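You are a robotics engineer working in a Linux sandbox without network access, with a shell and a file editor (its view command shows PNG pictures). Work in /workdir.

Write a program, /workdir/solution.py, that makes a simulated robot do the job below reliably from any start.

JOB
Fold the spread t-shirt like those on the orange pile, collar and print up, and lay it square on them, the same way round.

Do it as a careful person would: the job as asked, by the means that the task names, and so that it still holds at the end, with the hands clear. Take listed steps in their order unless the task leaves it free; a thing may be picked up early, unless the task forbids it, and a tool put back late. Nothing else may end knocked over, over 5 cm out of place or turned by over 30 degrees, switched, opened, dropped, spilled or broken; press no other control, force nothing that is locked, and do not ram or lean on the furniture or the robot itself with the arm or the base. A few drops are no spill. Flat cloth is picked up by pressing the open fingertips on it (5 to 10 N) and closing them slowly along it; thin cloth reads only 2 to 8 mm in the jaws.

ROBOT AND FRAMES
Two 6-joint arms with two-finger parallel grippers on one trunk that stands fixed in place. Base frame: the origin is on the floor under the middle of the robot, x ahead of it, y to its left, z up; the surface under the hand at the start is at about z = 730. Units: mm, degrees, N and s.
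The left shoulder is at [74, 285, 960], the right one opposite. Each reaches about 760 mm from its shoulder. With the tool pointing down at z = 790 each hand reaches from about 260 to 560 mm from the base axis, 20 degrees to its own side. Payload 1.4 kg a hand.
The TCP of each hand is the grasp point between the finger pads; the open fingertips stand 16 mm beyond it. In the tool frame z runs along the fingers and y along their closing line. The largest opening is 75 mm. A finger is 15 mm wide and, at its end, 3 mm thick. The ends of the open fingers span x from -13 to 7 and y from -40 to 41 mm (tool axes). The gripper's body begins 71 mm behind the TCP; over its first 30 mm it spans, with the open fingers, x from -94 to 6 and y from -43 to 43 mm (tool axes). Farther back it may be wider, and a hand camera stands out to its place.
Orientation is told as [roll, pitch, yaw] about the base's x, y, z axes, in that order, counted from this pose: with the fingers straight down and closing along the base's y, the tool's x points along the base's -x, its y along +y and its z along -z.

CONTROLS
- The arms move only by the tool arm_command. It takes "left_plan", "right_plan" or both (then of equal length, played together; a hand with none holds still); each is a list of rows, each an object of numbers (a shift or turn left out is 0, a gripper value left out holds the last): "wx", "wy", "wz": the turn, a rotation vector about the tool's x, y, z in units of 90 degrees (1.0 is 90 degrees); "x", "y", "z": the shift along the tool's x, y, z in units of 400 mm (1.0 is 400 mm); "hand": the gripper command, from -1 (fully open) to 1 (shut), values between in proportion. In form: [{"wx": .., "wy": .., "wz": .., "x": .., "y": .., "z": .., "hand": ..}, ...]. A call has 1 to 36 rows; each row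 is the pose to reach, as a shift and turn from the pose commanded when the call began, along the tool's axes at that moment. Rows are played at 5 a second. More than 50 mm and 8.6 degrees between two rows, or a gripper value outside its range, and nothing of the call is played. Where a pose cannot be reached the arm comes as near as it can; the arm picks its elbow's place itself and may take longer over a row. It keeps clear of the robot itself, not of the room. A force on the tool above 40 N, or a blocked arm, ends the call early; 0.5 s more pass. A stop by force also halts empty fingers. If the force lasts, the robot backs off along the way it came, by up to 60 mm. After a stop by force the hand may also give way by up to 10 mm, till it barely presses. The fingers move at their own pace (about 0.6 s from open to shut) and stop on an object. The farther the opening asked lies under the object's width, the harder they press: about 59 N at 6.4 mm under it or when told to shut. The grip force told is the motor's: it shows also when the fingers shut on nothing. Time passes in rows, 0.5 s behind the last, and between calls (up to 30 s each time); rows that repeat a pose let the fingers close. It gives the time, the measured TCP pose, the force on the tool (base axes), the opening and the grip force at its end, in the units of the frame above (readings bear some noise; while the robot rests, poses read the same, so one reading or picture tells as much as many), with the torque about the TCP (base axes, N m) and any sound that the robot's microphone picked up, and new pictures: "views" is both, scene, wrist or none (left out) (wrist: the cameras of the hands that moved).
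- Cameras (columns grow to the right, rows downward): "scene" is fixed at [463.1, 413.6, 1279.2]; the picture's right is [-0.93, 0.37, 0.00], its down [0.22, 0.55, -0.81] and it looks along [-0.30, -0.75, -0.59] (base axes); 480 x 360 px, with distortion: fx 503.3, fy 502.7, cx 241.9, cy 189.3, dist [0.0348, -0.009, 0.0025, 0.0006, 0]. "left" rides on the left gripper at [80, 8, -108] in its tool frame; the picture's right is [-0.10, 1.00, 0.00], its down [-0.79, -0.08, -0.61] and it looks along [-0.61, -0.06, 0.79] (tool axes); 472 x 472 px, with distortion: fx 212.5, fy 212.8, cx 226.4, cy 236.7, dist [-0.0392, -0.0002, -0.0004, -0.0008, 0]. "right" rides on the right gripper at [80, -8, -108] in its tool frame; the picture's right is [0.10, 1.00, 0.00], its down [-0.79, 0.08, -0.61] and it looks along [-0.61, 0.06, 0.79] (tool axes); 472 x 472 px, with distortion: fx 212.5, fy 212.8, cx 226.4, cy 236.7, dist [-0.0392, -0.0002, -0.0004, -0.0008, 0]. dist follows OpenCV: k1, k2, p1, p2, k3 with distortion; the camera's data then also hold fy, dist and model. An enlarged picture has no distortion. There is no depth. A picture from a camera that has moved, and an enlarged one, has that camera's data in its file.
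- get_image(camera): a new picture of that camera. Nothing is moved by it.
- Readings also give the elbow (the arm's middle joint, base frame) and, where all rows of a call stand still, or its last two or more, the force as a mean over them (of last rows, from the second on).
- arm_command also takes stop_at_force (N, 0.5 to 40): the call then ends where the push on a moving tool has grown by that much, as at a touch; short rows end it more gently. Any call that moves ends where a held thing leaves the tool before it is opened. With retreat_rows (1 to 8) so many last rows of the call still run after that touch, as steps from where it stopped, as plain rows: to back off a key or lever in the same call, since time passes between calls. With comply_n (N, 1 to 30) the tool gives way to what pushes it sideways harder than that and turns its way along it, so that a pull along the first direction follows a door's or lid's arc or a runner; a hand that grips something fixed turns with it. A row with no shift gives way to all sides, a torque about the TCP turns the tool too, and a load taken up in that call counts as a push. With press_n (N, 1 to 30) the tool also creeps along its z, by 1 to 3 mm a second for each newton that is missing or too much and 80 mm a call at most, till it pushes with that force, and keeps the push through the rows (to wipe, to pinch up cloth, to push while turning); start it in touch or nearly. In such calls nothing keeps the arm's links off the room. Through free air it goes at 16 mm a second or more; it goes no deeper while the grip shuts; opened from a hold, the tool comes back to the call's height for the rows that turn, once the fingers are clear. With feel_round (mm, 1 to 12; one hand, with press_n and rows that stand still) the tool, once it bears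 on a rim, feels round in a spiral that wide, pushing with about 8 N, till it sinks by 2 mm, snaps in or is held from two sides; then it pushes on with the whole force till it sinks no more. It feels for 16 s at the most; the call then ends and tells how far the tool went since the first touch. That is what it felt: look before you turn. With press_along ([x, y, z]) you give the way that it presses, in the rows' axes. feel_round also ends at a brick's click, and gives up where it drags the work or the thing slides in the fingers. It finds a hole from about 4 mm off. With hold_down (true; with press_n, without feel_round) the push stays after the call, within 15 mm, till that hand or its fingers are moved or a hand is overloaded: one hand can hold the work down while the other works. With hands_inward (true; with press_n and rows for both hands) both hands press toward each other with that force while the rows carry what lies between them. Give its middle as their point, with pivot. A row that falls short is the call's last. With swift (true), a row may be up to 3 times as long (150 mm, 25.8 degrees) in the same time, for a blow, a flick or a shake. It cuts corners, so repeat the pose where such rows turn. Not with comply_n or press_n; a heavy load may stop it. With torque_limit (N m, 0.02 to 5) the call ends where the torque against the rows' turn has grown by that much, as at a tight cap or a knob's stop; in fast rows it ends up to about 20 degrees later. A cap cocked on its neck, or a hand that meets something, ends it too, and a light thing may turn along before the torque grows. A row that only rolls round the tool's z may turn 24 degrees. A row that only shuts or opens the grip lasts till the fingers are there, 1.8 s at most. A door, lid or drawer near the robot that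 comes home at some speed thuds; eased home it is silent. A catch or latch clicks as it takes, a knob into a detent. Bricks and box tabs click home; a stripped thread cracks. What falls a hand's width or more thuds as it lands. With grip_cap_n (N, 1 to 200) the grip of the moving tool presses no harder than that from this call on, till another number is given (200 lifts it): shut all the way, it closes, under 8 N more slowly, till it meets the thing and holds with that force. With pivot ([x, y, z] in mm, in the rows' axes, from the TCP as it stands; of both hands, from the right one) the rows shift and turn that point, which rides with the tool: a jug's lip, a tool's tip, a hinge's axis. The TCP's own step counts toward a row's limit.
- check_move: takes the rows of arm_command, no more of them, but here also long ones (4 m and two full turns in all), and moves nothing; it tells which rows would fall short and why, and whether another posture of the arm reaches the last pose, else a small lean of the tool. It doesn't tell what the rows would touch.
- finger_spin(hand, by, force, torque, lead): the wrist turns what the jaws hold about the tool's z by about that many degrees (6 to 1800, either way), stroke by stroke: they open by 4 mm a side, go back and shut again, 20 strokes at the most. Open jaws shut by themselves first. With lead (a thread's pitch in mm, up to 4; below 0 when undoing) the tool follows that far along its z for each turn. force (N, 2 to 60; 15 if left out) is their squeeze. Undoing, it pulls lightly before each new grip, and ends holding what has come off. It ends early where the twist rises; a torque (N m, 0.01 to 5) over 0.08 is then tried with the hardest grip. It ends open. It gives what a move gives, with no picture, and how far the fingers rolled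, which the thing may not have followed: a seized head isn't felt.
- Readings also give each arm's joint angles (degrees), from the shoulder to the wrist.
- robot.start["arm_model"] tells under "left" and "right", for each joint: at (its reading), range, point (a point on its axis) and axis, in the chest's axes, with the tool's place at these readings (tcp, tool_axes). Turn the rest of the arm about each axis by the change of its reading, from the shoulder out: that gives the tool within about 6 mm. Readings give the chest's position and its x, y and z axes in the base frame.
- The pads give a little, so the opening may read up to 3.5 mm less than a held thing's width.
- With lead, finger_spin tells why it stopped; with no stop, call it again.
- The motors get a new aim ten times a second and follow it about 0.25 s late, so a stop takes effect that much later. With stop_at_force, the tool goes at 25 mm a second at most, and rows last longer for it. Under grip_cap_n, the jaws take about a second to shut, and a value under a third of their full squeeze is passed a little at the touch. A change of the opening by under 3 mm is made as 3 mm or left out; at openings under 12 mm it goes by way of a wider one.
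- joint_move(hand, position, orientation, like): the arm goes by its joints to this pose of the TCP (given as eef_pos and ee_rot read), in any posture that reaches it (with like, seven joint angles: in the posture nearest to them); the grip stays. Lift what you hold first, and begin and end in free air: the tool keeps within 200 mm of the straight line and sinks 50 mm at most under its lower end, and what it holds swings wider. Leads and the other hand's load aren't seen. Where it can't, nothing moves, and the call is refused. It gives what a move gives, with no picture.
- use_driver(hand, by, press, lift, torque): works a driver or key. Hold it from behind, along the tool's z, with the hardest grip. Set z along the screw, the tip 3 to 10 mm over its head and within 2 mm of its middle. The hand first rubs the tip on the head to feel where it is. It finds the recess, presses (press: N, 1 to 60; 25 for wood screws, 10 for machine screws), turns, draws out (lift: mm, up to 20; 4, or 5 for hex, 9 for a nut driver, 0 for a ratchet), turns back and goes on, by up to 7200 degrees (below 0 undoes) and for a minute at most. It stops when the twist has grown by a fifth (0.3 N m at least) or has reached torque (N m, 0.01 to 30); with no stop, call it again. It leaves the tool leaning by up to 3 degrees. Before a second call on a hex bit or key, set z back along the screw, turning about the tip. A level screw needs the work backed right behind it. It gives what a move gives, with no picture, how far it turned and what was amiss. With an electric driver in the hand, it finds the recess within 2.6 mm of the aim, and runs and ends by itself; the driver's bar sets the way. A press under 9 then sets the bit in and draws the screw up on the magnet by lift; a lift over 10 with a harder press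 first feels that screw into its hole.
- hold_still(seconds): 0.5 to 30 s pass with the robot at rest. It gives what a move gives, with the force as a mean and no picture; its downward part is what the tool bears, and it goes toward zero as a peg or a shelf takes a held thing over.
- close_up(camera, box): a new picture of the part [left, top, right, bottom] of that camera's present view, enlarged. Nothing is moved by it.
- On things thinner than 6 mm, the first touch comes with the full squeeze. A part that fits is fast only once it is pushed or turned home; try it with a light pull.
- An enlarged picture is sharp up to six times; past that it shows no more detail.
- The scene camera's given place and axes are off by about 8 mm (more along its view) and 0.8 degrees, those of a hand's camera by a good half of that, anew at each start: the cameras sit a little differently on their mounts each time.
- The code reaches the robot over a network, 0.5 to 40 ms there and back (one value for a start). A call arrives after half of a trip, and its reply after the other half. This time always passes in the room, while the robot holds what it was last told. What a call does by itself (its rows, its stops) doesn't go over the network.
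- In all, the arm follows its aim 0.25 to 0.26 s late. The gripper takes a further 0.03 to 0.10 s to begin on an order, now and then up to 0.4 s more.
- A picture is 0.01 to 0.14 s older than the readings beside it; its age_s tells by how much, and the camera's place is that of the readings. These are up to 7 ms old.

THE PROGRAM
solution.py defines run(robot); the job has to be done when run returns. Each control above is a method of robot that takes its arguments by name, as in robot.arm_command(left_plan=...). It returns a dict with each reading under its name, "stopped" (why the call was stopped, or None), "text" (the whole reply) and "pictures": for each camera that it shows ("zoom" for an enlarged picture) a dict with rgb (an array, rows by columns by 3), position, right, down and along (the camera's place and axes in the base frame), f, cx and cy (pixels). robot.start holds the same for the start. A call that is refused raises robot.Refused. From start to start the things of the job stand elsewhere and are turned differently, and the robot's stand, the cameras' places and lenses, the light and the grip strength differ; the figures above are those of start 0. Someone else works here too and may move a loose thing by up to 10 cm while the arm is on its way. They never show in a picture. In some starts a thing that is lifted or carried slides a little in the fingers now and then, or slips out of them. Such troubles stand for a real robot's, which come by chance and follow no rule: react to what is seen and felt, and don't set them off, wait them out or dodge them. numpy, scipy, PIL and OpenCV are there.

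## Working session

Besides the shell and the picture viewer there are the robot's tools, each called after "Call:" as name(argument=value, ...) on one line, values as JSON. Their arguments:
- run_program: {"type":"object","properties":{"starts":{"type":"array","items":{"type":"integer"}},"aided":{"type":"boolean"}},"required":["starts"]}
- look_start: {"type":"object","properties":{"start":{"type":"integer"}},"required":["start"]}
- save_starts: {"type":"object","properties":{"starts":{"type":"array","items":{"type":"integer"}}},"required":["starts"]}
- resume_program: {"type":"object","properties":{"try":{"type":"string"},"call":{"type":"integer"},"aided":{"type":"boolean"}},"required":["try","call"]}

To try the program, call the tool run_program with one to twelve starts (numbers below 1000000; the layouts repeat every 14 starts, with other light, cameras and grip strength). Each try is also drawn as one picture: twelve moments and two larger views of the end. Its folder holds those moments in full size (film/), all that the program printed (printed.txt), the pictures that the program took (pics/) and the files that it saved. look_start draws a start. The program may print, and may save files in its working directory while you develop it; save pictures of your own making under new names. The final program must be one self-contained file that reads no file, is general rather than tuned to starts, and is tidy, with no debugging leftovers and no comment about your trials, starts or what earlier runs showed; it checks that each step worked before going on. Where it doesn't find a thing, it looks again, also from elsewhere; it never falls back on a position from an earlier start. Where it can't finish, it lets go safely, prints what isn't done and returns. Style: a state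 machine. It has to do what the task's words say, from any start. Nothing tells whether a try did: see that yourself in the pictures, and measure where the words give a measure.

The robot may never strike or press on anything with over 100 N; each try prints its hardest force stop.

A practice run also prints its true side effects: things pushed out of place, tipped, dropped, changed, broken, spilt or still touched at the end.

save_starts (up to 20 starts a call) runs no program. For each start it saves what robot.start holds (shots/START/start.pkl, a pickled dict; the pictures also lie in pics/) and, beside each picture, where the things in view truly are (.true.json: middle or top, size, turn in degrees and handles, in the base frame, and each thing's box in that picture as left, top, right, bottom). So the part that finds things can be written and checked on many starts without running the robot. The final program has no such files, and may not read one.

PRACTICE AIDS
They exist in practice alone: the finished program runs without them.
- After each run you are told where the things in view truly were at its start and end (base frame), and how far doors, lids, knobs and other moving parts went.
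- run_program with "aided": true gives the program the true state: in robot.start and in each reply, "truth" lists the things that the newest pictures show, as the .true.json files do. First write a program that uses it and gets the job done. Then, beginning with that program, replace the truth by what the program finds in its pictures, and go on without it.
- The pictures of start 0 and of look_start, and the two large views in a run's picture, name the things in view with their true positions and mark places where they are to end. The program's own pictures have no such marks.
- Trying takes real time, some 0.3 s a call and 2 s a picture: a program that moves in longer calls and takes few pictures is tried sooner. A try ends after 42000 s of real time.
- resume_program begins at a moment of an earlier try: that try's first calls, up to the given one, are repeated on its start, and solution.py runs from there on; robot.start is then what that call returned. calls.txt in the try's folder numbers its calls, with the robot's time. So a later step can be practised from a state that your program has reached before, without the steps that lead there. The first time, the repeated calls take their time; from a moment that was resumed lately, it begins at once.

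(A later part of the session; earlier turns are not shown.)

```bash
cd /workdir && cat p1_head.py p2_arm.py p3_vision.py
```

```text
"""Fold a spread t-shirt and lay it on the pile of folded ones.

The shirt lies print up.  The steps, each checked in the hand cameras' pictures:

  survey   find the shirt and the pile; calibrate both arms on the shirt's outline
  shift    slide the shirt under a fingertip until both hands can reach one fold line
  flip     lift it by that line and lay it down crosswise, print down, that side folded in
  side     fold the other side in
  halve    fold the shoulders over onto the hem, so that the print is up again
  carry    take it by that fold and bring it round to the pile's collar end
  lay      draw it onto the pile and let go
  smooth   stroke it flat
  inspect  compare it with the pile

A step that goes wrong leads to recover, which lets go, looks again and goes on from the form
that the shirt is in; if that does not help, give_up lets go and tells what is left to do.

Units are mm and degrees.  On the shirt, u runs from the collar to the hem and v across.
"""
from collections import namedtuple

import cv2
import numpy as np
from scipy.spatial.transform import Rotation

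SIDES = ("left", "right")
UP = np.array([0.0, 0.0, 1.0])
TABLE = 730.0
CLOTH = TABLE + 3.0

# Half of the garment's pattern as (u, v), from the back of the neck round to the hem.
PATTERN = np.array([(15, 0), (10.6, 32.6), (0, 50.2), (11, 61.3), (48.7, 151), (89.3, 224),
                    (103.7, 238), (184.7, 187), (165.8, 149), (400, 148)])
LENGTH, HALF_BODY = PATTERN[-1]


class Trouble(Exception):
    """A step cannot be carried out."""


# ---------------------------------------------------------------- geometry

def unit(v):
    return v / np.linalg.norm(v)


def cross(a, b):
    return np.array([a[1] * b[2] - a[2] * b[1], a[2] * b[0] - a[0] * b[2], a[0] * b[1] - a[1] * b[0]])


def wrap(degrees):
    return (degrees + 180.0) % 360.0 - 180.0


def heading(degrees):
    return np.array([np.cos(np.radians(degrees)), np.sin(np.radians(degrees))])


def bearing(v):
    return np.degrees(np.arctan2(v[1], v[0]))


def turn(vector):
    """Rotation matrix of a rotation vector in degrees."""
    return cv2.Rodrigues(np.radians(np.asarray(vector, float)))[0]


def turn_of(matrix):
    return Rotation.from_matrix(matrix).as_rotvec(degrees=True)


def tool(yaw, tilt=0.0, roll=0.0):
    """Tool axes: fingers down, rolled about the finger's width, tilted about the closing line, yawed."""
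    return turn([0, 0, yaw]) @ turn([0, -tilt, 0]) @ turn([roll, 0, 0]) @ np.diag([-1.0, 1.0, -1.0])


def at(xy, z):
    return np.array([xy[0], xy[1], z], float)


def place(pose, uv):
    """Base-frame xy of points given in the frame (x, y, direction of u)."""
    c, s = heading(pose[2])
    return np.asarray(uv, float) @ np.array([[c, s], [-s, c]]) + pose[:2]


def local(pose, xy):
    c, s = heading(pose[2])
    return (np.asarray(xy, float) - pose[:2]) @ np.array([[c, -s], [s, c]])


# ---------------------------------------------------------------- arms

JOINTS = [0, 1, 3, 4, 5, 6]
FINGERTIP = np.array([-3.0, 0.0, 16.0])
CAMERA = np.array([85.0, 0.0, -112.0])
SIGHT = unit(np.array([-0.2, 0.0, 1.0]))  # the middle of what a hand camera sees past the fingers
SHELF = np.array([(-500, -440, 0), (150, 440, 850)], float)  # the robot's own stand
FOOT_RADIUS, FOOT_TOP = 45.0, 960.0
FRICTION_LAG = np.array([0.3, 1.1, 0.8, 0.9, 0.75, 0.9])  # degrees by which each joint trails its command
COMPLIANCE = np.array([0.65, 0.65, 0.65, 1.7, 3.0, 3.0])  # degrees by which each joint yields to 1 N m
HAND_BALLS = np.array([(0, 0, 0, 12), (-12, 0, -40, 25), (-45, 0, -85, 50), (-45, 45, -70, 38), (-45, -45, -70, 38),
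                       (-44, 0, -125, 35), (10, 0, -124, 10), (45, 0, -118, 10), (*CAMERA, 24)], float)


class Arm:
    """One arm: closed-form kinematics, its calibration, and the pose it was last told."""

    def __init__(self, side, start):
        self.side = side
        model = start["arm_model"][side]
        chest, axes = np.array(start["chest position"]), np.array(start["chest axes"]).T
        points = np.array(model["point"])[JOINTS] @ axes.T + chest
        lines = np.array(model["axis"])[JOINTS] @ axes.T
        tcp, R = axes @ model["tcp"] + chest, axes @ np.array(model["tool_axes"]).T
        wrist = points[5] + lines[5] * ((points[4] - points[5]) @ lines[5])
        self.base = points[0]
        self.shoulder = np.linalg.norm((points[1] - points[0])[:2]), points[1][2]
        self.links = [np.linalg.norm(b - a) for a, b in zip(points[1:4], (points[2], points[3], wrist))]
        self.wrist = R.T @ (wrist - tcp)
        angles, _, own = self.posture(tcp, R)
        sign = np.sign((own * lines).sum(1))
        ends = sign[:, None] * (np.array(model["range"])[JOINTS] - np.array(model["at"])[JOINTS, None])
        self.limits = np.sort(ends, axis=1) + angles[:, None]
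        self.error = np.zeros(12)  # six joint offsets, then the camera mount's turn and shift
        self.lag = np.zeros(6)
        self.read(start)
        self.told = self.goal = self.reading

    def posture(self, p, R):
        """Joint angles, points and axes for a tool pose; out of reach, the arm is straight."""
        upper, fore, neck = self.links
        wrist, z = p + R @ self.wrist, R[:, 2]
        out = unit(at(wrist - self.base, 0))
        across = cross(UP, out)
        drop = unit(z - across * (z @ across))
        shoulder = at(self.base + out * self.shoulder[0], self.shoulder[1])
        end = wrist - neck * drop
        span = np.linalg.norm(end - shoulder)
        bend = np.arccos(np.clip((span ** 2 - upper ** 2 - fore ** 2) / (2 * upper * fore), -1, 1))
        first = (np.arctan2((end - shoulder) @ out, (end - shoulder)[2])
                 - np.arctan2(fore * np.sin(bend), upper + fore * np.cos(bend)))
        elbow = shoulder + upper * (np.sin(first) * out + np.cos(first) * UP)
        swing = cross(across, drop)
        angles = wrap(np.degrees([np.arctan2(out[1], out[0]), first, bend,
                                  np.arctan2(drop @ out, drop[2]) - first - bend,
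                                  np.arctan2(cross(drop, z) @ swing, drop @ z),
                                  np.arctan2(cross(swing, R[:, 0]) @ z, swing @ R[:, 0])]))
        return (angles, np.array([self.base, shoulder, elbow, end, wrist, wrist]),
                np.array([UP, across, across, across, swing, z]))

    def clears(self, p, R):
        """True if the pose keeps the hand off the robot's stand and off the foot of its own arm."""
        centres = p + HAND_BALLS[:, :3] @ R.T
        stand = np.linalg.norm(centres - np.clip(centres, *SHELF), axis=1)
        foot = np.linalg.norm(centres - np.clip(centres, at(self.base, 0), at(self.base, FOOT_TOP)), axis=1) - FOOT_RADIUS
        return bool(np.all(np.minimum(stand, foot) > HAND_BALLS[:, 3] + 10))

    def reaches(self, p, R):
        """True if the pose is clear and leaves room at every joint."""
        angles = self.posture(p, R)[0]
        return bool(self.clears(p, R) and angles[2] > 30 and np.all(angles > self.limits[:, 0] + 7)
                    and np.all(angles < self.limits[:, 1] - 7))

    def leanings(self, p, R):
        axis = cross(unit(at(p - self.base, 0)), UP)
        return (turn(axis * lean) @ R for lean in sorted(range(-40, 70, 2), key=abs))

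    def touching(self, tip, yaw, most=46, roll=0.0):
        """The most upright pose with the fingertips at tip and room above it, or None."""
        for tilt in sorted(range(-30, most + 1, 2), key=abs):
            R = tool(yaw, 0, roll) @ turn([0, -tilt, 0])
            p = tip - R @ FINGERTIP + UP * 10 * abs(R[2, 0])
            if all(self.reaches(p + UP * lift, R) for lift in (-25, 0, 60)):
                return p, R
        return None

    def holding(self, tip, R):
        """The pose with the fingertips at tip, leaned from R in the arm's plane no more than it takes."""
        for leaned in self.leanings(tip, R):
            if self.reaches(tip - leaned @ FINGERTIP, leaned):
                return tip - leaned @ FINGERTIP, leaned
        raise Trouble(f"the {self.side} hand cannot reach {np.round(tip)}")

    def viewing(self, point, yaw, distance):
        """A pose from which the hand's camera has the point in plain view."""
        for R in self.leanings(point, tool(yaw)):
            p = point - R @ (SIGHT * distance + CAMERA)
            if self.reaches(p, R):
                return p, R
        raise Trouble(f"the {self.side} camera cannot be brought over {np.round(point)}")

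    def balls(self, p, R):
        """Centres and radii of balls that cover the arm."""
        _, (_, shoulder, elbow, end, wrist, _), axes = self.posture(p, R)
        chain = np.vstack([np.linspace(shoulder, elbow, 5), np.linspace(elbow, end, 7), wrist, wrist + 40 * axes[4]])
        return (np.vstack([chain, p + HAND_BALLS[:, :3] @ R.T]),
                np.r_[[42] * 5, [35] * 6, 45, 40, 40, HAND_BALLS[:, 3]])

    def twists(self, p, R, point):
        """6 x 6: the turn (degrees) of the tool and the shift of a point on it, per degree of each joint."""
        _, points, axes = self.posture(p, R)
        return np.vstack([axes.T, np.radians(np.cross(axes, point - points)).T])

    def nudged(self, p, R, joints):
        step = self.twists(p, R, p) @ joints
        return p + step[3:], turn(step[:3]) @ R

    def read(self, reply):
        R = Rotation.from_euler("xyz", reply[self.side + "_ee_rot"], degrees=True).as_matrix() @ tool(0)
        self.reading = np.array(reply[self.side + "_eef_pos"], float), R
        self.angles = reply[self.side + "_joint angles"]
        self.opening = reply[self.side + "_opening"]
        self.force = np.array(reply[self.side + "_force"], float)

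    @property
    def pose(self):
        """Where the tool truly is."""
        return self.nudged(*self.reading, self.error[:6])

    @property
    def tip(self):
        p, R = self.pose
        return p + R @ FINGERTIP

    @property
    def holds(self):
        """True if the fingers are shut with cloth between them."""
        return 0.3 < self.opening < 10

    def aims(self, poses):
        """What to command for these true poses, allowing for the joints' offsets and friction."""
        before, result = self.posture(*self.pose)[0], []
        for p, R in poses:
            angles = self.posture(p, R)[0]
            self.lag = np.clip(self.lag + wrap(angles - before), -FRICTION_LAG, FRICTION_LAG)
            result.append(self.nudged(p, R, self.lag - self.error[:6]))
            before = angles
        return result

    def bearing_down(self, pose, force):
        """The command that, instead of this one, pushes the fingertips straight down with this much more force."""
        lever = np.degrees(self.twists(*self.reading, self.reading[0] + self.reading[1] @ FINGERTIP)[5]) / 1000
        return self.nudged(*pose, -COMPLIANCE * lever * force)

    def row(self, p, R):
        shift = self.told[1].T @ (p - self.told[0]) / 400
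        spin = turn_of(self.told[1].T @ R) / 90
        return {key: float(value) for key, value in zip(("x", "y", "z", "wx", "wy", "wz"), (*shift, *spin))}


def gap(arms, poses):
    """The least distance between the two arms in these poses."""
    (a, ra), (b, rb) = (arms[side].balls(*poses[side]) for side in SIDES)
    return (np.linalg.norm(a[:, None] - b, axis=2) - ra[:, None] - rb).min()


# ---------------------------------------------------------------- pictures

ARM_SPREAD = np.array([1.0, 1.0, 1.8, 2.5, 2.2, 2.2, 0.6, 0.6, 0.6, 4.0, 4.0, 4.0])
HAND_VIEW_SPREAD = np.array([0.5, 0.5, 0.4, 2.5, 2.5, 2.5])
SCENE_VIEW_SPREAD = np.array([0.7, 0.7, 0.7, 7.0, 7.0, 7.0])
FINGER_OUTLINES = ([(155, 190), (192, 190), (188, 300), (30, 310), (70, 265)],
                   [(268, 190), (305, 190), (385, 265), (420, 310), (268, 300)])
SHUT_FINGER_OUTLINE = [(185, 188), (275, 188), (360, 300), (100, 300)]


class View:
    """One picture: its orange patches, their outlines as rays, and the camera's place."""

    def __init__(self, picture, arm=None):
        self.arm = arm
        self.origin = np.array(picture["position"], float)
        self.axes = np.array([picture["right"], picture["down"], picture["along"]], float).T
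        self.lens = np.array([[picture["f"], 0, picture["cx"]],
                              [0, picture.get("fy", picture["f"]), picture["cy"]], [0, 0, 1]])
        self.distortion = np.array(picture.get("dist", np.zeros(5)), float)
        self.rgb = cv2.GaussianBlur(picture["rgb"].astype(np.float32), (0, 0), 0.7)
        self.hidden = np.zeros(self.rgb.shape[:2], np.uint8)
        self.spread = SCENE_VIEW_SPREAD
        if arm:
            self.spread = HAND_VIEW_SPREAD
            R = arm.reading[1]
            mount = np.block([[R, np.zeros((3, 3))], [np.zeros((3, 3)), R]])
            self.coupling = np.hstack([arm.twists(*arm.reading, self.origin), mount])
            self.hidden[298:] = 1
            for outline in FINGER_OUTLINES if arm.opening > 70 else [SHUT_FINGER_OUTLINE]:
                cv2.fillPoly(self.hidden, [np.array(outline)], 1)
            if 15 < arm.opening <= 70:
                cv2.fillPoly(self.hidden, [cv2.convexHull(np.vstack(FINGER_OUTLINES))], 1)
        self.warm = self.orange()
        orange = self.warm & (1 - self.hidden)
        contours = [c for c in cv2.findContours(orange, cv2.RETR_EXTERNAL, cv2.CHAIN_APPROX_NONE)[0]
                    if cv2.contourArea(c) > 200]
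        self.cloth = cv2.drawContours(np.zeros_like(orange), contours, -1, 1, -1)
        self.printed = cv2.erode(self.cloth, np.ones((7, 7), np.uint8)) & (1 - orange)
        self.edge = self.rays(np.vstack([np.zeros((0, 2))] + [self.refine(c[:, 0]) for c in contours])[::3])

    def orange(self):
        """The pixels that are much warmer than the grey table; glare pales the cloth, so bright ones need less."""
        red, green, blue = np.moveaxis(self.rgb, 2, 0)
        warmth = (red - blue) / (red + green + blue + 12)
        grey = (warmth < 0.14) & (red + green + blue > 200) & (self.hidden == 0)
        cast = np.median(warmth[grey]) if grey.sum() > 500 else 0.0
        least = cast + np.interp(red, [40, 100, 190, 235], [0.25, 0.19, 0.165, 0.125])
        found = (warmth > least) & (red > 1.08 * green)
        return cv2.morphologyEx(found.astype(np.uint8), cv2.MORPH_OPEN, np.ones((3, 3), np.uint8))

    def refine(self, contour):
        """Sub-pixel points where the cloth borders on the table."""
        along = (np.roll(contour, -3, 0) - np.roll(contour, 3, 0)).astype(float)
        normal = along[:, ::-1] * [-1, 1] / (np.linalg.norm(along, axis=1)[:, None] + 1e-9)
        steps = np.arange(-4, 4.1, 0.5)
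        grid = (contour[:, None] + normal[:, None] * steps[:, None]).astype(np.float32)
        profile = cv2.remap(self.rgb, grid[..., 0], grid[..., 1], cv2.INTER_LINEAR)
        inner, outer = profile[:, :3].mean(1), profile[:, -2:].mean(1)
        cast = (outer[:, 0] + 3) / (outer[:, 2] + 3)
        tint = profile[..., 0] - np.clip(cast, 0.6, 1.6)[:, None] * profile[..., 2]
        high, low = tint[:, :3].mean(1), tint[:, -2:].mean(1)
        share = np.clip((tint - low[:, None]) / np.maximum(high - low, 1)[:, None], 0, 1)
        offset = steps[0] - 0.25 + 0.5 * share.sum(1)
        fringe = cv2.dilate(np.pad(self.hidden, 1, constant_values=1), np.ones((9, 9), np.uint8))[1:-1, 1:-1]
        good = ((high - low > 15) & (cast < 1.6) & (np.abs(offset) < 2.5) & (outer.sum(1) > 0.4 * inner.sum(1))
                & (fringe[contour[:, 1], contour[:, 0]] == 0))
        return (contour + normal * offset[:, None])[good]

    def rays(self, pixels):
        if len(pixels) == 0:
            return np.zeros((0, 3))
        flat = cv2.undistortPoints(np.asarray(pixels, float).reshape(-1, 1, 2), self.lens, self.distortion)[:, 0]
        return np.c_[flat, np.ones(len(flat))]

    def error(self):
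        return self.coupling @ self.arm.error if self.arm else np.zeros(6)

    def camera(self, error=None):
        error = self.error() if error is None else error
        return self.origin + error[3:], turn(error[:3]) @ self.axes

    def ground(self, rays, z, error=None):
        """Where rays meet the level z."""
        origin, axes = self.camera(error)
        d = rays @ axes.T
        return origin[:2] + d[:, :2] * ((z - origin[2]) / np.minimum(d[:, 2:], -0.02))

    def pixels(self, xy, z):
        """Where points on the level z appear; far off the picture if they are out of view."""
        origin, axes = self.camera()
        d = (np.concatenate([xy, np.full_like(xy[..., :1], z)], axis=-1) - origin) @ axes
        flat = d[..., :2] / np.maximum(d[..., 2:], 1.0)
        r2 = (flat ** 2).sum(-1, keepdims=True)
        k1, k2 = self.distortion[:2]
        pixel = flat * (1 + k1 * r2 + k2 * r2 ** 2) * self.lens.diagonal()[:2] + self.lens[:2, 2]
        pixel[(r2[..., 0] > 3.5) | (d[..., 2] < 1)] = -9
        return pixel.astype(np.float32)

    def sample(self, image, xy, z):
        """The image's values at a grid of points on the level z, and which of them are in sight."""
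        pixel = self.pixels(xy, z)
        return tuple(cv2.remap(layer, pixel[..., 0], pixel[..., 1], cv2.INTER_NEAREST)
                     for layer in (image, 1 - self.hidden))

    def evidence(self, xy, z):
        """1 where the grid shows cloth, -1 where it shows something else, 0 where it is hidden."""
        cloth, seen = self.sample(self.cloth, xy, z)
        return (2.0 * cloth - 1) * seen

    def ignore(self, polygon, z):
        """Forget what lies within or close to a polygon."""
        height, width = self.hidden.shape
        rows, columns = np.mgrid[2:height:4, 2:width:4]
        near = depth_in(polygon, self.ground(self.rays(np.c_[columns.ravel(), rows.ravel()]), z)) > -20
        near = cv2.resize(near.reshape(rows.shape).astype(np.uint8), (width, height), interpolation=cv2.INTER_NEAREST)
        self.hidden |= near
        self.cloth &= 1 - near
        self.edge = self.edge[depth_in(polygon, self.ground(self.edge, z)) <= -20]

    def keep_edges(self, polygon, z):
        """Forget the outline points that lie outside a polygon."""
        self.edge = self.edge[depth_in(polygon, self.ground(self.edge, z)) > 0]

    def border(self, point, outward, z):
        """How far beyond a point the cloth ends in this direction, or None if that is not in sight."""
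        steps = np.arange(-45, 45, 0.5)
        seen = self.evidence(grid(np.r_[point, bearing(outward)], steps, np.array([-6.0, 0.0, 6.0])), z).mean(1)
        ends = [i for i in range(10, len(steps) - 16) if seen[i - 10:i].min() > 0 and seen[i + 3:i + 16].max() < 0
                and seen[i] <= 0]
        return min(steps[ends], key=abs) if ends else None

    def overhang(self, finger, outward):
        """How far the cloth reaches beyond a fingertip that bears on it, toward the other finger."""
        xy = grid(np.r_[finger[:2], bearing(outward)], np.arange(0.0, 50.0), np.arange(-25.0, 25.0))
        return int((self.sample(self.warm, xy, finger[2] + 4)[0].sum(1) >= 5).sum())

    def ink(self, centre, z, radius=80.0):
        """The middle of the print that lies near a point, or None."""
        xy = grid(np.r_[centre, 0], *[np.arange(-radius, radius, 1.5)] * 2)
        found = (self.sample(self.printed, xy, z)[0] > 0) & (np.linalg.norm(xy - centre, axis=2) < radius)
        return xy[found].mean(0) if found.sum() > 60 else None


def depth_in(polygon, points):
    """How far inside a polygon each point lies; negative outside."""
    outline = polygon.astype(np.float32)
    return np.array([cv2.pointPolygonTest(outline, (float(x), float(y)), True) for x, y in points])


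def grid(pose, us, vs):
    return place(pose, np.stack(np.meshgrid(us, vs, indexing="ij"), axis=-1))


def nearest_on(polygon, points):
    """For each point: the nearest side, the place along it, that side's normal and the distance."""
    sides = np.roll(polygon, -1, 0) - polygon
    share = np.clip(((points[:, None] - polygon) * sides).sum(2) / ((sides ** 2).sum(1) + 1e-9), 0, 1)
    away = points[:, None] - polygon - share[..., None] * sides
    side = (away ** 2).sum(2).argmin(1)
    every = np.arange(len(points))
    away = away[every, side]
    distance = np.linalg.norm(away, axis=1)
    return side, share[every, side][:, None], away / (distance[:, None] + 1e-9), distance


def fit(shape, guess, spread, views, learn=False, rough=12.0):
    """Fit shape(parameters) -> (polygon, z) to the outlines in the views.

    Each camera may be a little off; with learn, the arms' calibration is fitted too.  Returns
    the parameters, the calibration and each view's share of outline points that agree.
    """
    n = len(guess)
    arms = sorted({view.arm for view in views if view.arm and learn}, key=lambda arm: arm.side)
    column = {arm: n + 6 * len(views) + 12 * k for k, arm in enumerate(arms)}
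    prior = np.concatenate([guess, np.zeros(6 * len(views) + 12 * len(arms))])
    weight = np.concatenate([spread] + [view.spread for view in views] + [ARM_SPREAD] * len(arms)) ** -2.0
    x = prior.copy()
    for arm in arms:
        x[column[arm]:column[arm] + 12] = arm.error
    for scale in np.r_[np.geomspace(rough, 1.0, 9), 1.0, 1.0]:
        polygon, z = shape(x[:n])
        moved = [shape(x[:n] + 0.01 * step) for step in np.eye(n)]
        normal_matrix, slope, agree = np.diag(weight), weight * (x - prior), []
        for k, view in enumerate(views):
            own = slice(n + 6 * k, n + 6 * k + 6)
            shared = slice(column[view.arm], column[view.arm] + 12) if view.arm in column else None
            error = x[own] + (view.coupling @ x[shared] if shared else view.error())
            points = view.ground(view.edge, z, error)
            side, share, normal, distance = nearest_on(polygon, points)
            origin = view.camera(error)[0]
            ray = np.c_[points - origin[:2], np.full(len(points), z - origin[2])]
            lean = (ray[:, :2] * normal).sum(1) / ray[:, 2]
            plane = np.c_[normal, -lean]
            per_pixel = np.linalg.norm(ray, axis=1) * np.linalg.norm(plane, axis=1) / view.lens[0, 0]
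            J = np.zeros((len(points), len(x)))
            J[:, own] = np.c_[np.radians(np.cross(ray, plane)), plane]
            if shared:
                J[:, shared] = J[:, own] @ view.coupling
            for i, (other, other_z) in enumerate(moved):
                change = (other - polygon) / 0.01
                change = change[side] * (1 - share) + change[(side + 1) % len(polygon)] * share
                J[:, i] = lean * (other_z - z) / 0.01 - (change * normal).sum(1)
            near = distance < 25 + 4 * scale
            noise = np.hypot(per_pixel, 0.8)
            w = near / (1 + (distance / noise / scale) ** 2) / (noise * max(1.5, scale)) ** 2
            normal_matrix += J.T @ (J * w[:, None])
            slope += J.T @ (w * distance)
            agree.append(np.sum(distance < 2.5 * noise) / max(near.sum(), 15))
        x -= np.linalg.solve(normal_matrix, slope)
    return x[:n], {arm: x[column[arm]:column[arm] + 12] for arm in arms}, np.array(agree)


def likeness(views, polygon, z, reach=np.inf):
    """How well an outline parts cloth from table in a band along it, within reach of the cameras: 1 at best."""
    low, high = polygon.min(0) - 40, polygon.max(0) + 40
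    xy = grid(np.zeros(3), np.arange(low[0], high[0], 7.0), np.arange(low[1], high[1], 7.0))
    depth = depth_in(polygon, xy.reshape(-1, 2)).reshape(xy.shape[:2])
    wanted = np.sign(depth) * ((np.abs(depth) > 10) & (np.abs(depth) < 40))
    votes = np.array([wanted * view.evidence(xy, z) * (np.linalg.norm(xy - view.origin[:2], axis=2) < reach)
                      for view in views])
    return float(np.mean([(side * votes).sum() / max(np.abs(side * votes).sum(), 1) for side in (wanted > 0, wanted < 0)]))


def mirrored(half, other=None):
    other = half if other is None else other
    return np.vstack([half, other[:0:-1] * [1, -1]])


def folded_half(top, bottom):
    """Half the pattern with its side folded in along a line from v = top (u = 0) to v = bottom (hem)."""
    u = np.interp(top + (bottom - top) * 0.06, PATTERN[2:7, 1], PATTERN[2:7, 0])
    return np.vstack([PATTERN[:4], [(u, top + (bottom - top) * u / LENGTH), (LENGTH, bottom)]])


def spread_shape(p):
    return place(p, mirrored(PATTERN)), CLOTH


def flipped_shape(p):
    """The shirt with the side at negative v folded in."""
    return place(p, mirrored(PATTERN, folded_half(p[3], p[4]))), CLOTH + 1


def strip_shape(p):
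    return place(p, mirrored(folded_half(p[5], p[6]), folded_half(p[3], p[4]))), CLOTH + 4


def folded_shape(p):
    """A shirt folded in two: its pose, then its length, its width and the height of its outline."""
    half = np.vstack([folded_half(p[4] / 2, p[4] / 2)[:-1], (p[3], p[4] / 2)])
    return place(p, mirrored(half)), p[5]


def search(views, outline, z, angles, cell=8.0):
    """The pose at which an outline best covers the cloth in the views, and how well (1 at best)."""
    xs, ys = np.arange(0, 950, cell), np.arange(-850, 850, cell)
    seen = sum(view.evidence(grid(np.zeros(3), xs, ys), z) for view in views)
    seen = np.clip(seen, -1, 1).astype(np.float32)
    centre, size, best = outline.mean(0), int(340 / cell), (-np.inf, None)
    for angle in angles:
        corners = place(np.array([0, 0, angle]), outline - centre) / cell + size
        inside = cv2.fillPoly(np.zeros((2 * size + 1,) * 2, np.uint8), [np.round(corners[:, ::-1]).astype(np.int32)], 1)
        ring = cv2.dilate(inside, np.ones((9, 9), np.uint8)) - inside
        kernel = inside.astype(np.float32) - ring
        score = cv2.filter2D(seen, -1, kernel / np.abs(kernel).sum(), borderType=cv2.BORDER_CONSTANT)
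        i, j = np.unravel_index(score.argmax(), score.shape)
        if score[i, j] > best[0]:
            best = score[i, j], np.r_[place(np.array([xs[i], ys[j], angle]), -centre), angle]
    return best[1], best[0]
```

```bash
cd /workdir && cat p4_motion.py && sed -n 1,330p p5_job.py
```

```text
# ---------------------------------------------------------------- motion

OPEN, SHUT = 75.0, 0.0
HOVER = 85.0
PINCH_FORCE = 7.0
PARK = {"left": (np.array([310.0, 430.0, 990.0]), tool(0, 5)), "right": (np.array([310.0, -430.0, 990.0]), tool(0, 5))}


def raised(pose, lift):
    return pose[0] + UP * lift, pose[1]


def subdivide(starts, routes, step, spin):
    """Rows through the routes' poses, the same number for each hand, none longer than step and spin."""
    paths, last = {side: [] for side in routes}, dict(starts)
    for poses in zip(*routes.values()):
        legs = {side: (p - last[side][0], turn_of(last[side][1].T @ R)) for side, (p, R) in zip(routes, poses)}
        count = max(max(np.linalg.norm(shift) / step, np.linalg.norm(w) / spin) for shift, w in legs.values())
        for side, (shift, w) in legs.items():
            p, R = last[side]
            shares = np.linspace(0, 1, max(1, int(np.ceil(count))) + 1)[1:]
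            paths[side] += [(p + shift * share, R @ turn(w * share)) for share in shares]
        last = dict(zip(routes, poses))
    return paths


class Hands:
    """Both arms, moved through true poses in the base frame."""

    def __init__(self, robot):
        self.robot = robot
        self.arms = {side: Arm(side, robot.start) for side in SIDES}

    def views(self, reply):
        return [View(picture, self.arms.get(name)) for name, picture in reply["pictures"].items()]

    def look(self, *cameras):
        return [view for camera in cameras for view in self.views(self.robot.get_image(camera=camera))]

    def send(self, paths, openings=None):
        """Command these poses row by row; an opening is one width or a width for each row."""
        count = len(next(iter(paths.values())))
        for first in range(0, count, 36):
            plans = {side: [self.arms[side].row(*pose) for pose in path[first:first + 36]]
                     for side, path in paths.items()}
            for side, opening in (openings or {}).items():
                for row, width in zip(plans[side], np.broadcast_to(opening, count)[first:]):
                    row["hand"] = float(1 - 2 * width / OPEN)
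            reply = self.robot.arm_command(**{side + "_plan": plan for side, plan in plans.items()})
            for arm in self.arms.values():
                arm.read(reply)
            ended_early = reply["stopped"] or next((key for key in reply if "out of reach" in key), None)
            for side, path in paths.items():
                self.arms[side].told = self.arms[side].reading if ended_early else path[first:first + 36][-1]
            if ended_early:
                for side in paths:
                    self.arms[side].goal = self.arms[side].pose
                raise Trouble(ended_early)

    def move(self, routes, openings=None, step=42.0, spin=7.5, rest=0):
        """Go through each hand's poses in straight lines."""
        paths = subdivide({side: self.arms[side].goal for side in routes}, routes, step, spin)
        aims = {side: self.arms[side].aims(path + path[-1:] * rest) for side, path in paths.items()}
        for side, route in routes.items():
            self.arms[side].goal = route[-1]
        self.send(subdivide({side: self.arms[side].told for side in routes}, aims, 49.0, 8.4), openings)

    def possible(self, routes):
        """True if the robot itself sees no trouble in going through these poses."""
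        plans = {side + "_plan": [arm.row(*arm.nudged(*pose, -arm.error[:6])) for pose in routes[side]]
                 for side, arm in self.arms.items()}
        return "fall short" not in self.robot.check_move(**plans)["text"]

    def go(self, poses, openings=None, **pace):
        self.move({side: [pose] for side, pose in poses.items()}, openings, **pace)

    def reset(self):
        """Command each arm, in free air, to where it reads, so that its commanded pose is known exactly."""
        for side, arm in self.arms.items():
            p, R = arm.told = arm.reading
            orientation = Rotation.from_matrix(R @ tool(0).T).as_euler("xyz", degrees=True)
            arm.read(self.robot.joint_move(hand=side, position=p.tolist(), orientation=orientation.tolist(), like=arm.angles))
            arm.goal = arm.pose

    def grip(self, openings):
        self.send({side: [self.arms[side].told] * np.size(width) for side, width in openings.items()}, openings)

    def slide(self, shifts, openings):
        """Shift hands that bear on something, a row for each shift, without changing their push."""
        paths = {side: [(self.arms[side].told[0] + shift, self.arms[side].told[1]) for shift in rows] for side, rows in shifts.items()}
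        for side, rows in shifts.items():
            self.arms[side].goal = self.arms[side].goal[0] + rows[-1], self.arms[side].goal[1]
        self.send(paths, openings)

    def press(self, poses, force):
        """Come down from above onto these poses and bear on what lies there with about this force."""
        self.go({side: raised(pose, 25) for side, pose in poses.items()}, step=28.0)
        self.go({side: raised(pose, 12) for side, pose in poses.items()})
        arms = [self.arms[side] for side in poses]
        idle = {arm: np.clip(arm.force[2], -1, 3) for arm in arms}
        aims = {arm.side: arm.aims([raised(poses[arm.side], 3)]) for arm in arms}
        for arm in arms:
            arm.goal = poses[arm.side]
            aims[arm.side].append(arm.bearing_down(aims[arm.side][0], force))
        for _ in range(4):
            self.send(subdivide({arm.side: arm.told for arm in arms}, aims, 12.0, 4.0))
            short = {arm: np.clip(force + idle[arm] - arm.force[2], -4, 4) for arm in arms}
            if max(map(abs, short.values())) < 2.0:
                break
            aims = {arm.side: [arm.bearing_down(arm.told, 0.8 * short[arm])] for arm in arms}

# ---------------------------------------------------------------- the job

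PILE_TOP = TABLE + 60
PILE_FORM = [187.0, 166.0, PILE_TOP - 4]
SQUARE = np.array([(-1, -1), (1, -1), (1, 1), (-1, 1)]) * 90.0
WIDTH, DEPTH, THICKNESS = 170.0, 182.0, 30.0  # of the folded shirt
FOLD = WIDTH / 2
TOLERANCE = 25.0
SURVEY_SPOTS = [(440, 30), (490, 110), (400, -50)]
PILE_SPOTS = [(360, -420), (460, -320), (330, -550)]
MOST_DRAGS, MOST_SETBACKS = 8, 5

# Sliding the spread shirt: the middle of its weight, its radius of gyration, and where a fingertip may drag it.
MIDDLE, GYRATION = np.array([185.0, 0.0]), 140.0
DRAG_SPOTS = [(50, 35), (60, 100), (100, 160), (125, 195), (170, 115), (235, 115), (300, 115), (365, 115), (365, 40)]
READY_ANGLE = 42.0

# Turning it over: the grips on the fold line, and the hands' way as (x, z) on either side of y = WORK_Y.
FLIP_GRIPS, FLIP_OPENING = {"left": (368.0, FOLD + 5), "right": (60.0, FOLD + 5)}, 50.0
WORK_Y = 105.0
HANG = (222.0, 1045.0)
LAY = [(245.0, 1022.0), (400.0, 895.0), (510.0, 785.0), (552.0, 748.0)]

# A grip on an edge: its place, the edge's outward direction, the hand's yaw, how far in it bites,
# the angle by which the outer finger dips below the inner one, and how far friction holds the hand back.
Edge = namedtuple("Edge", "uv outward yaw bite dip lag", defaults=[0.0, 0.0])
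# The point of the shirt that a hand holds, and how far off the expected place that hand saw the shirt.
Hold = namedtuple("Hold", "uv offset")
EDGE_OPENING = 48.0
LEAST_BITE = 20.0  # with less cloth than this between them, the fingers slide off the edge
RETRIES = (7.0, 13.0)  # how much deeper the fingers bite after a miss
SIDE_EDGES = {"left": Edge(np.array([370.0, HALF_BODY]), 90, 0, 27), "right": Edge(np.array([130.0, 221.4]), 58, -32, 30)}
SIDE_LOOP = {"left": 7.0, "right": 14.0}  # cloth taken up by the fold's round
STRIP_WIDTHS = np.array([WIDTH - 6, WIDTH - 1])  # at the shoulders, which widen when they are turned over, and at the hem

# Halving: the grips on the shoulders, with v counted from the side fold.
SHOULDER_EDGES = {"left": Edge(np.array([20.0, -7.0]), 135, -135, 22, 3, 10), "right": Edge(np.array([20.0, 7.0]), 220, -50, 22)}
# Yaw, tilt and roll that keep the hands apart while they hold both shoulders.
WAITING = (-15, 42, -15)
RISING = {"left": (-25, 33, -10), "right": (30, 14, 22)}
ALOFT = {"left": (5, 15, -33), "right": (18, 24, 30)}
LANDING = {"left": (3, 20, -30), "right": (20, 28, 30)}
# The shoulders' way, as distance from the hem and height: the draw, on to the top of the arc, and down.
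DRAW, ARC_UP, ARC_DOWN, LANDED = (292, 110), [(185, 110), (143, 114)], [(104, 120), (70, 90), (47, 52)], (40, 20)
HEM_Y = 100.0  # the hem is drawn this far, into both hands' reach
LEAD = {"left": -5.0, "right": 5.0}  # each hand's pull along the strip in the draw
SPREAD = {"left": 4.0, "right": -17.0}  # each hand's pull across the strip, which keeps it taut
BRUSH = {"left": (30.0, 12.0), "right": (-15.0, 17.0)}  # the direction and lift with which each hand brushes its shoulder flat

# Carrying: the bite on the fold, then the way as place, height, twist and roll of the hand.
BITE_ROLL, BITE_SLIDE, BITE_CLEARANCE = 40.0, 32.0, 4.0
# Places count from the pile's collar, heights from the table; the twist is a share of the whole turn.
CARRYING = [((-105, -160), 35, 0.1, 35), ((-125, -45), 50, 0.55, 18), ((-80, 7), 112, 0.95, -10), ((-20, 7), 140, 1, -15)]
# Places count from the pile's fold, heights from its top; the hand stays high until the shirt's end is over the edge.
LAYING = [((-146, 7), 92, -10), ((-86, 7), 85, 5), ((-53, 7), 55, 22), ((-35, 7), 28, 35), ((-23, 7), 18, 40)]
TRAIL = 4.0  # degrees by which the shirt trails the turning hand
HANGING = np.array([(-170, -110), (10, -110), (10, 110), (-170, 110)], float)  # what the carried shirt hides, from the grip

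# Smoothing: where each stroke begins, counted from the fold, and its direction; none may catch in the neck opening.
STROKES = [((-70, 10), 90), ((-70, -10), -90), ((-78, 55), 170), ((-78, -55), -170)]
STROKE_OPENING, STROKE_HEIGHT, STROKE_FORCE, STROKE_ROLL, STROKE_LAG = 15.0, 6.0, 5.0, 8.0, 4.0

# The form that each state works on, its nominal sizes, and the directions in which it may lie.
FORMS = {"shift": (spread_shape, [], range(-180, 180, 6)),
         "side": (flipped_shape, [FOLD] * 2, range(60, 121, 6)),
         "halve": (strip_shape, [FOLD] * 4, range(60, 121, 6)),
         "carry": (folded_shape, [DEPTH, WIDTH, CLOTH + 12], range(-180, -89, 6))}
LEFT_TO_DO = {**dict.fromkeys(("survey", "shift", "flip"), "the shirt is not folded"),
              **dict.fromkeys(("side", "halve"), "the shirt is only partly folded"),
              **dict.fromkeys(("carry", "lay"), "the folded shirt is not on the pile"),
              **dict.fromkeys(("smooth", "inspect"), "the shirt does not lie smooth and square on the pile")}


def attitude(yaw, skew, tilt, roll):
    return tool(yaw + skew, 0, roll) @ turn([0, -tilt, 0])


def dragged(pose, spots, moves, steps=8):
    """Middle and direction of the spread shirt after a fingertip has dragged each spot by each move."""
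    finger, middle = np.array(spots, float), np.tile(place(pose, MIDDLE), (len(spots), 1))
    angle, step = np.full(len(spots), pose[2]), moves / steps
    for _ in range(steps):
        arm = finger - middle
        spin = (arm[:, 0] * step[:, 1] - arm[:, 1] * step[:, 0]) / (GYRATION ** 2 + (arm ** 2).sum(1))
        c, s = np.cos(spin), np.sin(spin)
        finger = finger + step
        middle = finger - np.c_[c * arm[:, 0] - s * arm[:, 1], s * arm[:, 0] + c * arm[:, 1]]
        angle = angle + np.degrees(spin)
    return middle, angle


def find_folded(view, form):
    """The folded shirt of about this form that a view shows print up, or None; the print tells which end is which."""
    pose = search([view], *folded_shape(np.r_[0, 0, 0, form]), range(0, 360, 10), 6.0)[0]
    middle = place(pose, (form[0] / 2, 0))
    ink = view.ink(middle, form[2])
    if ink is None:
        return None
    angle = wrap(pose[2] + 90 * np.round(wrap(bearing(ink - middle) - pose[2]) / 90))
    return np.r_[middle - heading(angle) * form[0] / 2, angle, form]


def find_again(shape, guess, spread, views, swing=18):
    """Measure a known thing, searching for it if it is not where it was; also tells how well it matches."""
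    if likeness(views, *shape(guess)) < 0.6:
        pose = search(views, *shape(np.r_[0, 0, 0, guess[3:]]), guess[2] + np.arange(-swing, swing + 1, 6))[0]
        guess = np.r_[pose, guess[3:]]
    found = fit(shape, guess, spread, views, rough=20.0)[0]
    return found, likeness(views, *shape(found))


class Job:
    """The state machine: each state is a method that returns the name of the next."""

    def __init__(self, robot):
        self.hands = Hands(robot)
        self.arms = self.hands.arms
        self.first = self.hands.views(robot.start)
        self.shape, self.shirt = spread_shape, None
        self.pile = None
        self.drags, self.setbacks = 0, []

    def step(self, state):
        """Carry out one state; trouble leads to recover, and too much of it to give_up."""
        try:
            return getattr(self, state)()
        except (Trouble, self.hands.robot.Refused) as trouble:
            print(f"{state}: {trouble}")
            self.note("TROUBLE", trouble)
            self.setbacks.append(state)
            if state == "give_up":
                return None
            return "recover" if len(self.setbacks) < MOST_SETBACKS else "give_up"

    def note(self, *things):
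        pass

    def note_look(self, *cameras):
        pass

    # ------------------------------------------------------------ seeing

    def look_at(self, sights):
        """Pictures from each hand's (point, yaw, distance)."""
        poses = {side: self.arms[side].viewing(*sight) for side, sight in sights.items()}
        self.hands.go(poses, dict.fromkeys(poses, OPEN), rest=1)
        return self.hands.look(*poses)

    def overview(self, middle, distance=400.0):
        x, y = np.clip(middle, (380, -60), (500, 120))
        return self.look_at({"left": (at((x, y + 150), CLOTH), -10, distance),
                             "right": (at((x, y - 150), CLOTH), 10, distance)}) + self.hands.look("scene")

    @property
    def pile_middle(self):
        return place(self.pile, (self.pile[3] / 2, 0))

    def without_pile(self, views):
        for view in views:
            for z in (TABLE, PILE_TOP):
                view.ignore(self.pile_middle + SQUARE, z)
        return views

    def outline(self, shirt=None):
        return self.shape(self.shirt if shirt is None else shirt)

    def middle(self):
        polygon = self.outline()[0]
        return (polygon.min(0) + polygon.max(0)) / 2

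    def locate(self, views, spread, swing=18):
        """Find the shirt in the form that it should have by now, and measure that form."""
        shirt, like = find_again(self.shape, self.shirt, spread, views, swing)
        self.note("located", shirt, like, likeness(views, *self.outline()))
        if like < 0.6:
            raise Trouble("the shirt does not look as it should")
        self.shirt = shirt

    def track(self, view):
        """The shirt's pose as one hand's camera sees it from close by, leaving out what the other hand holds up."""
        form = self.shirt[3:]
        self.without_pile([view])
        holding = [arm for arm in self.arms.values() if arm.holds]
        for arm in holding:
            view.ignore(place(np.r_[arm.tip[:2], self.shirt[2]], SQUARE), CLOTH)
        pose = fit(lambda p: self.shape(np.r_[p, form]), self.shirt[:3], (7, 7, 1.5), [view])[0]
        like = likeness([view], *self.outline(np.r_[pose, form]), reach=280)
        self.note("tracked", view.arm.side, pose - self.shirt[:3], like)
        if like < 0.45 and not holding:
            raise Trouble("the shirt has been moved")
        return np.r_[pose, form]

    def pile_view(self, middle, second=False):
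        return self.look_at({"right": (at(middle, PILE_TOP), *((-50, 270) if second else (0, 340)))})[0]

    def find_pile(self):
        """Measure the pile's top shirt, looking first where the pile was last seen."""
        for spot in ([] if self.pile is None else [self.pile_middle]) + PILE_SPOTS:
            views = [self.pile_view(spot)]
            views[0].ignore(*self.outline())
            guess = find_folded(views[0], PILE_FORM)
            if guess is None:
                continue
            views.append(self.pile_view(place(guess, (guess[3] / 2, 0)), second=True))
            views[1].ignore(*self.outline())
            pile = fit(folded_shape, guess, [20, 20, 10, 10, 10, 2], views)[0]
            self.note("pile", pile, likeness(views, *folded_shape(pile)))
            if likeness(views, *folded_shape(pile)) > 0.75:
                self.pile = pile
                return
        raise Trouble("the pile is not to be seen")

    def follow_pile(self):
        """Look past the hanging shirt, and measure the pile anew if it has been moved meanwhile."""
        view = self.hands.look("right")[0]
        for z in (CLOTH, PILE_TOP):
            view.ignore(place(np.r_[self.arms["right"].tip[:2], self.pile[2]], HANGING), z)
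        self.note("pile in place", likeness([view], *folded_shape(self.pile)))
        if likeness([view], *folded_shape(self.pile)) < 0.8:
            pile, like = find_again(folded_shape, self.pile, [40, 40, 10, 1, 1, 1], [view])
            if like > 0.9:
                self.pile = pile

    def find_laid(self):
        """Measure the shirt that has been laid on the pile; it lies higher than those below, and so looks larger."""
        views = [self.pile_view(self.pile_middle), self.pile_view(self.pile_middle, second=True)]
        guess = find_folded(views[0], self.pile[3:] + (0, 0, THICKNESS))
        if guess is None:
            raise Trouble("no print shows on top of the pile")
        rise = fit(folded_shape, guess, [20, 20, 8, 1, 1, 40], views, rough=20.0)[0][5] - self.pile[5]
        laid = fit(folded_shape, guess, [20, 20, 8, 15, 15, 1], views, rough=20.0)[0]
        self.note("laid", laid - self.pile, rise, likeness(views, *folded_shape(laid)))
        if rise < THICKNESS / 2 or likeness(views, *folded_shape(laid)) < 0.7:
            raise Trouble("no folded shirt has come to lie on the pile")
        return laid

    def find_hem(self, hem):
        """The frame at the middle of the hem, as the left hand sees it while the shoulders hang over it."""
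        def end(p):
            return place(p, [(-300, -p[3]), (0, -p[3]), (0, p[3]), (-300, p[3])]), CLOTH + 6

        view, half = self.hands.look("left")[0], self.shirt[[4, 6]].mean()
        view.keep_edges(place(hem, [(-120, -half - 45), (50, -half - 45), (50, half + 45), (-120, half + 45)]), CLOTH)
        found, _, agree = fit(end, np.r_[hem, half], [15, 18, 4, 3], [view], rough=20.0)
        self.note("hem", found[:3], found[:3] - hem, agree, len(view.edge))
        return found[:3] if agree[0] > 0.7 else hem

    # ------------------------------------------------------------ handling

    def approach(self, side, pose):
        p, R = pose
        return [self.arms[side].holding(p + R @ FINGERTIP + UP * lift, R) for lift in (HOVER + 40, HOVER)]

    def hover(self, poses):
        """Bring the open hands over these poses; returns each one's picture."""
        if not all(poses.values()):
            raise Trouble("the shirt lies out of reach")
        self.hands.move({side: self.approach(side, pose) for side, pose in poses.items()}, dict.fromkeys(poses, OPEN), rest=1)
        return dict(zip(poses, self.hands.look(*poses)))

    def press_on(self, poses, opening):
        """Press the open fingertips on the cloth; returns each hand's picture."""
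        self.hands.go({side: raised(pose, 48) for side, pose in poses.items()}, dict.fromkeys(poses, opening))
        self.hands.press(poses, PINCH_FORCE)
        views = self.without_pile(self.hands.look(*poses))
        like = max(likeness([view], *self.outline(), reach=280) for view in views)
        self.note("pressed", like)
        if like < 0.4 and not any(arm.holds for arm in self.arms.values()):
            raise Trouble("the shirt has been moved")
        return dict(zip(poses, views))

    def pinch(self, slides, opening):
        """Close the fingertips slowly along the cloth, each hand sliding as told meanwhile."""
        shares = np.linspace(0, 1, 9)[1:]
        self.hands.slide({side: np.outer(shares, at(slide, 0)) for side, slide in slides.items()},
                         dict.fromkeys(slides, opening * (1 - shares)))
        self.hands.grip(dict.fromkeys(slides, SHUT))
        self.note_look(*slides)

    def check_hold(self, sides, complaint="the cloth slipped from the fingers"):
        if not all(self.arms[side].holds for side in sides):
            raise Trouble(complaint)

    def sweep_in(self, edges):
        """Pinch the cloth at its edge: one finger bears on it, the other sweeps the edge in from the table."""
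        def pose_at(side):
            edge = edges[side]
            return self.arms[side].touching(at(points[side] + outward[side] * (EDGE_OPENING / 2 - edge.bite), CLOTH),
                                            wrap(self.shirt[2] + edge.yaw), roll=edge.dip * np.sign(wrap(edge.yaw - edge.outward)))

        def inner_finger(side):
            return self.arms[side].tip - at(outward[side], 0) * EDGE_OPENING / 2

        outward = {side: heading(self.shirt[2] + edge.outward) for side, edge in edges.items()}
        points = {side: place(self.shirt, edge.uv) for side, edge in edges.items()}
        poses, offsets = {side: pose_at(side) for side in edges}, {}
        for side, view in self.hover(poses).items():
            point = place(self.track(view), edges[side].uv)
            offsets[side] = point - points[side]
            points[side] = point + outward[side] * (view.border(point, outward[side], CLOTH) or 0)
            poses[side] = pose_at(side) or poses[side]
        for side, view in self.press_on(poses, EDGE_OPENING).items():
            bite = view.overhang(inner_finger(side), outward[side])
            self.note("overhang", side, bite)
            if bite < LEAST_BITE:
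                points[side] = points[side] - outward[side] * min(edges[side].bite + 2 - bite, RETRIES[-1])
                self.hands.go({side: raised(poses[side], 25)}, step=25.0)
                view = self.press_on({side: pose_at(side) or poses[side]}, EDGE_OPENING)[side]
                self.note("overhang again", side, view.overhang(inner_finger(side), outward[side]))
        holds = {side: Hold(local(self.shirt, inner_finger(side)[:2] - offsets[side]), offsets[side]) for side in edges}
        self.pinch({side: -outward[side] * (EDGE_OPENING / 2 + edge.lag) for side, edge in edges.items()}, EDGE_OPENING)
        return holds

    def take_edges(self, edges, thickness):
        """Take these edges; a hand that has caught less than this thickness of cloth tries again, farther in."""
        holds = self.sweep_in(edges)
        for more in RETRIES:
            again = {side: edge._replace(bite=edge.bite + more, lag=edge.lag + more) for side, edge in edges.items()
                     if self.arms[side].opening < thickness}
            if again:
                self.note("again", *again)
                self.hands.grip(dict.fromkeys(again, EDGE_OPENING))
                self.hands.go({side: raised(self.arms[side].goal, 40) for side in again}, step=25.0)
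                holds.update(self.sweep_in(again))
        self.check_hold(edges, "the fingers did not catch the cloth")
        return holds

    def take_shoulders(self):
        """Take the strip by both shoulders: the left hand first, which then leans back to make room for the right."""
```

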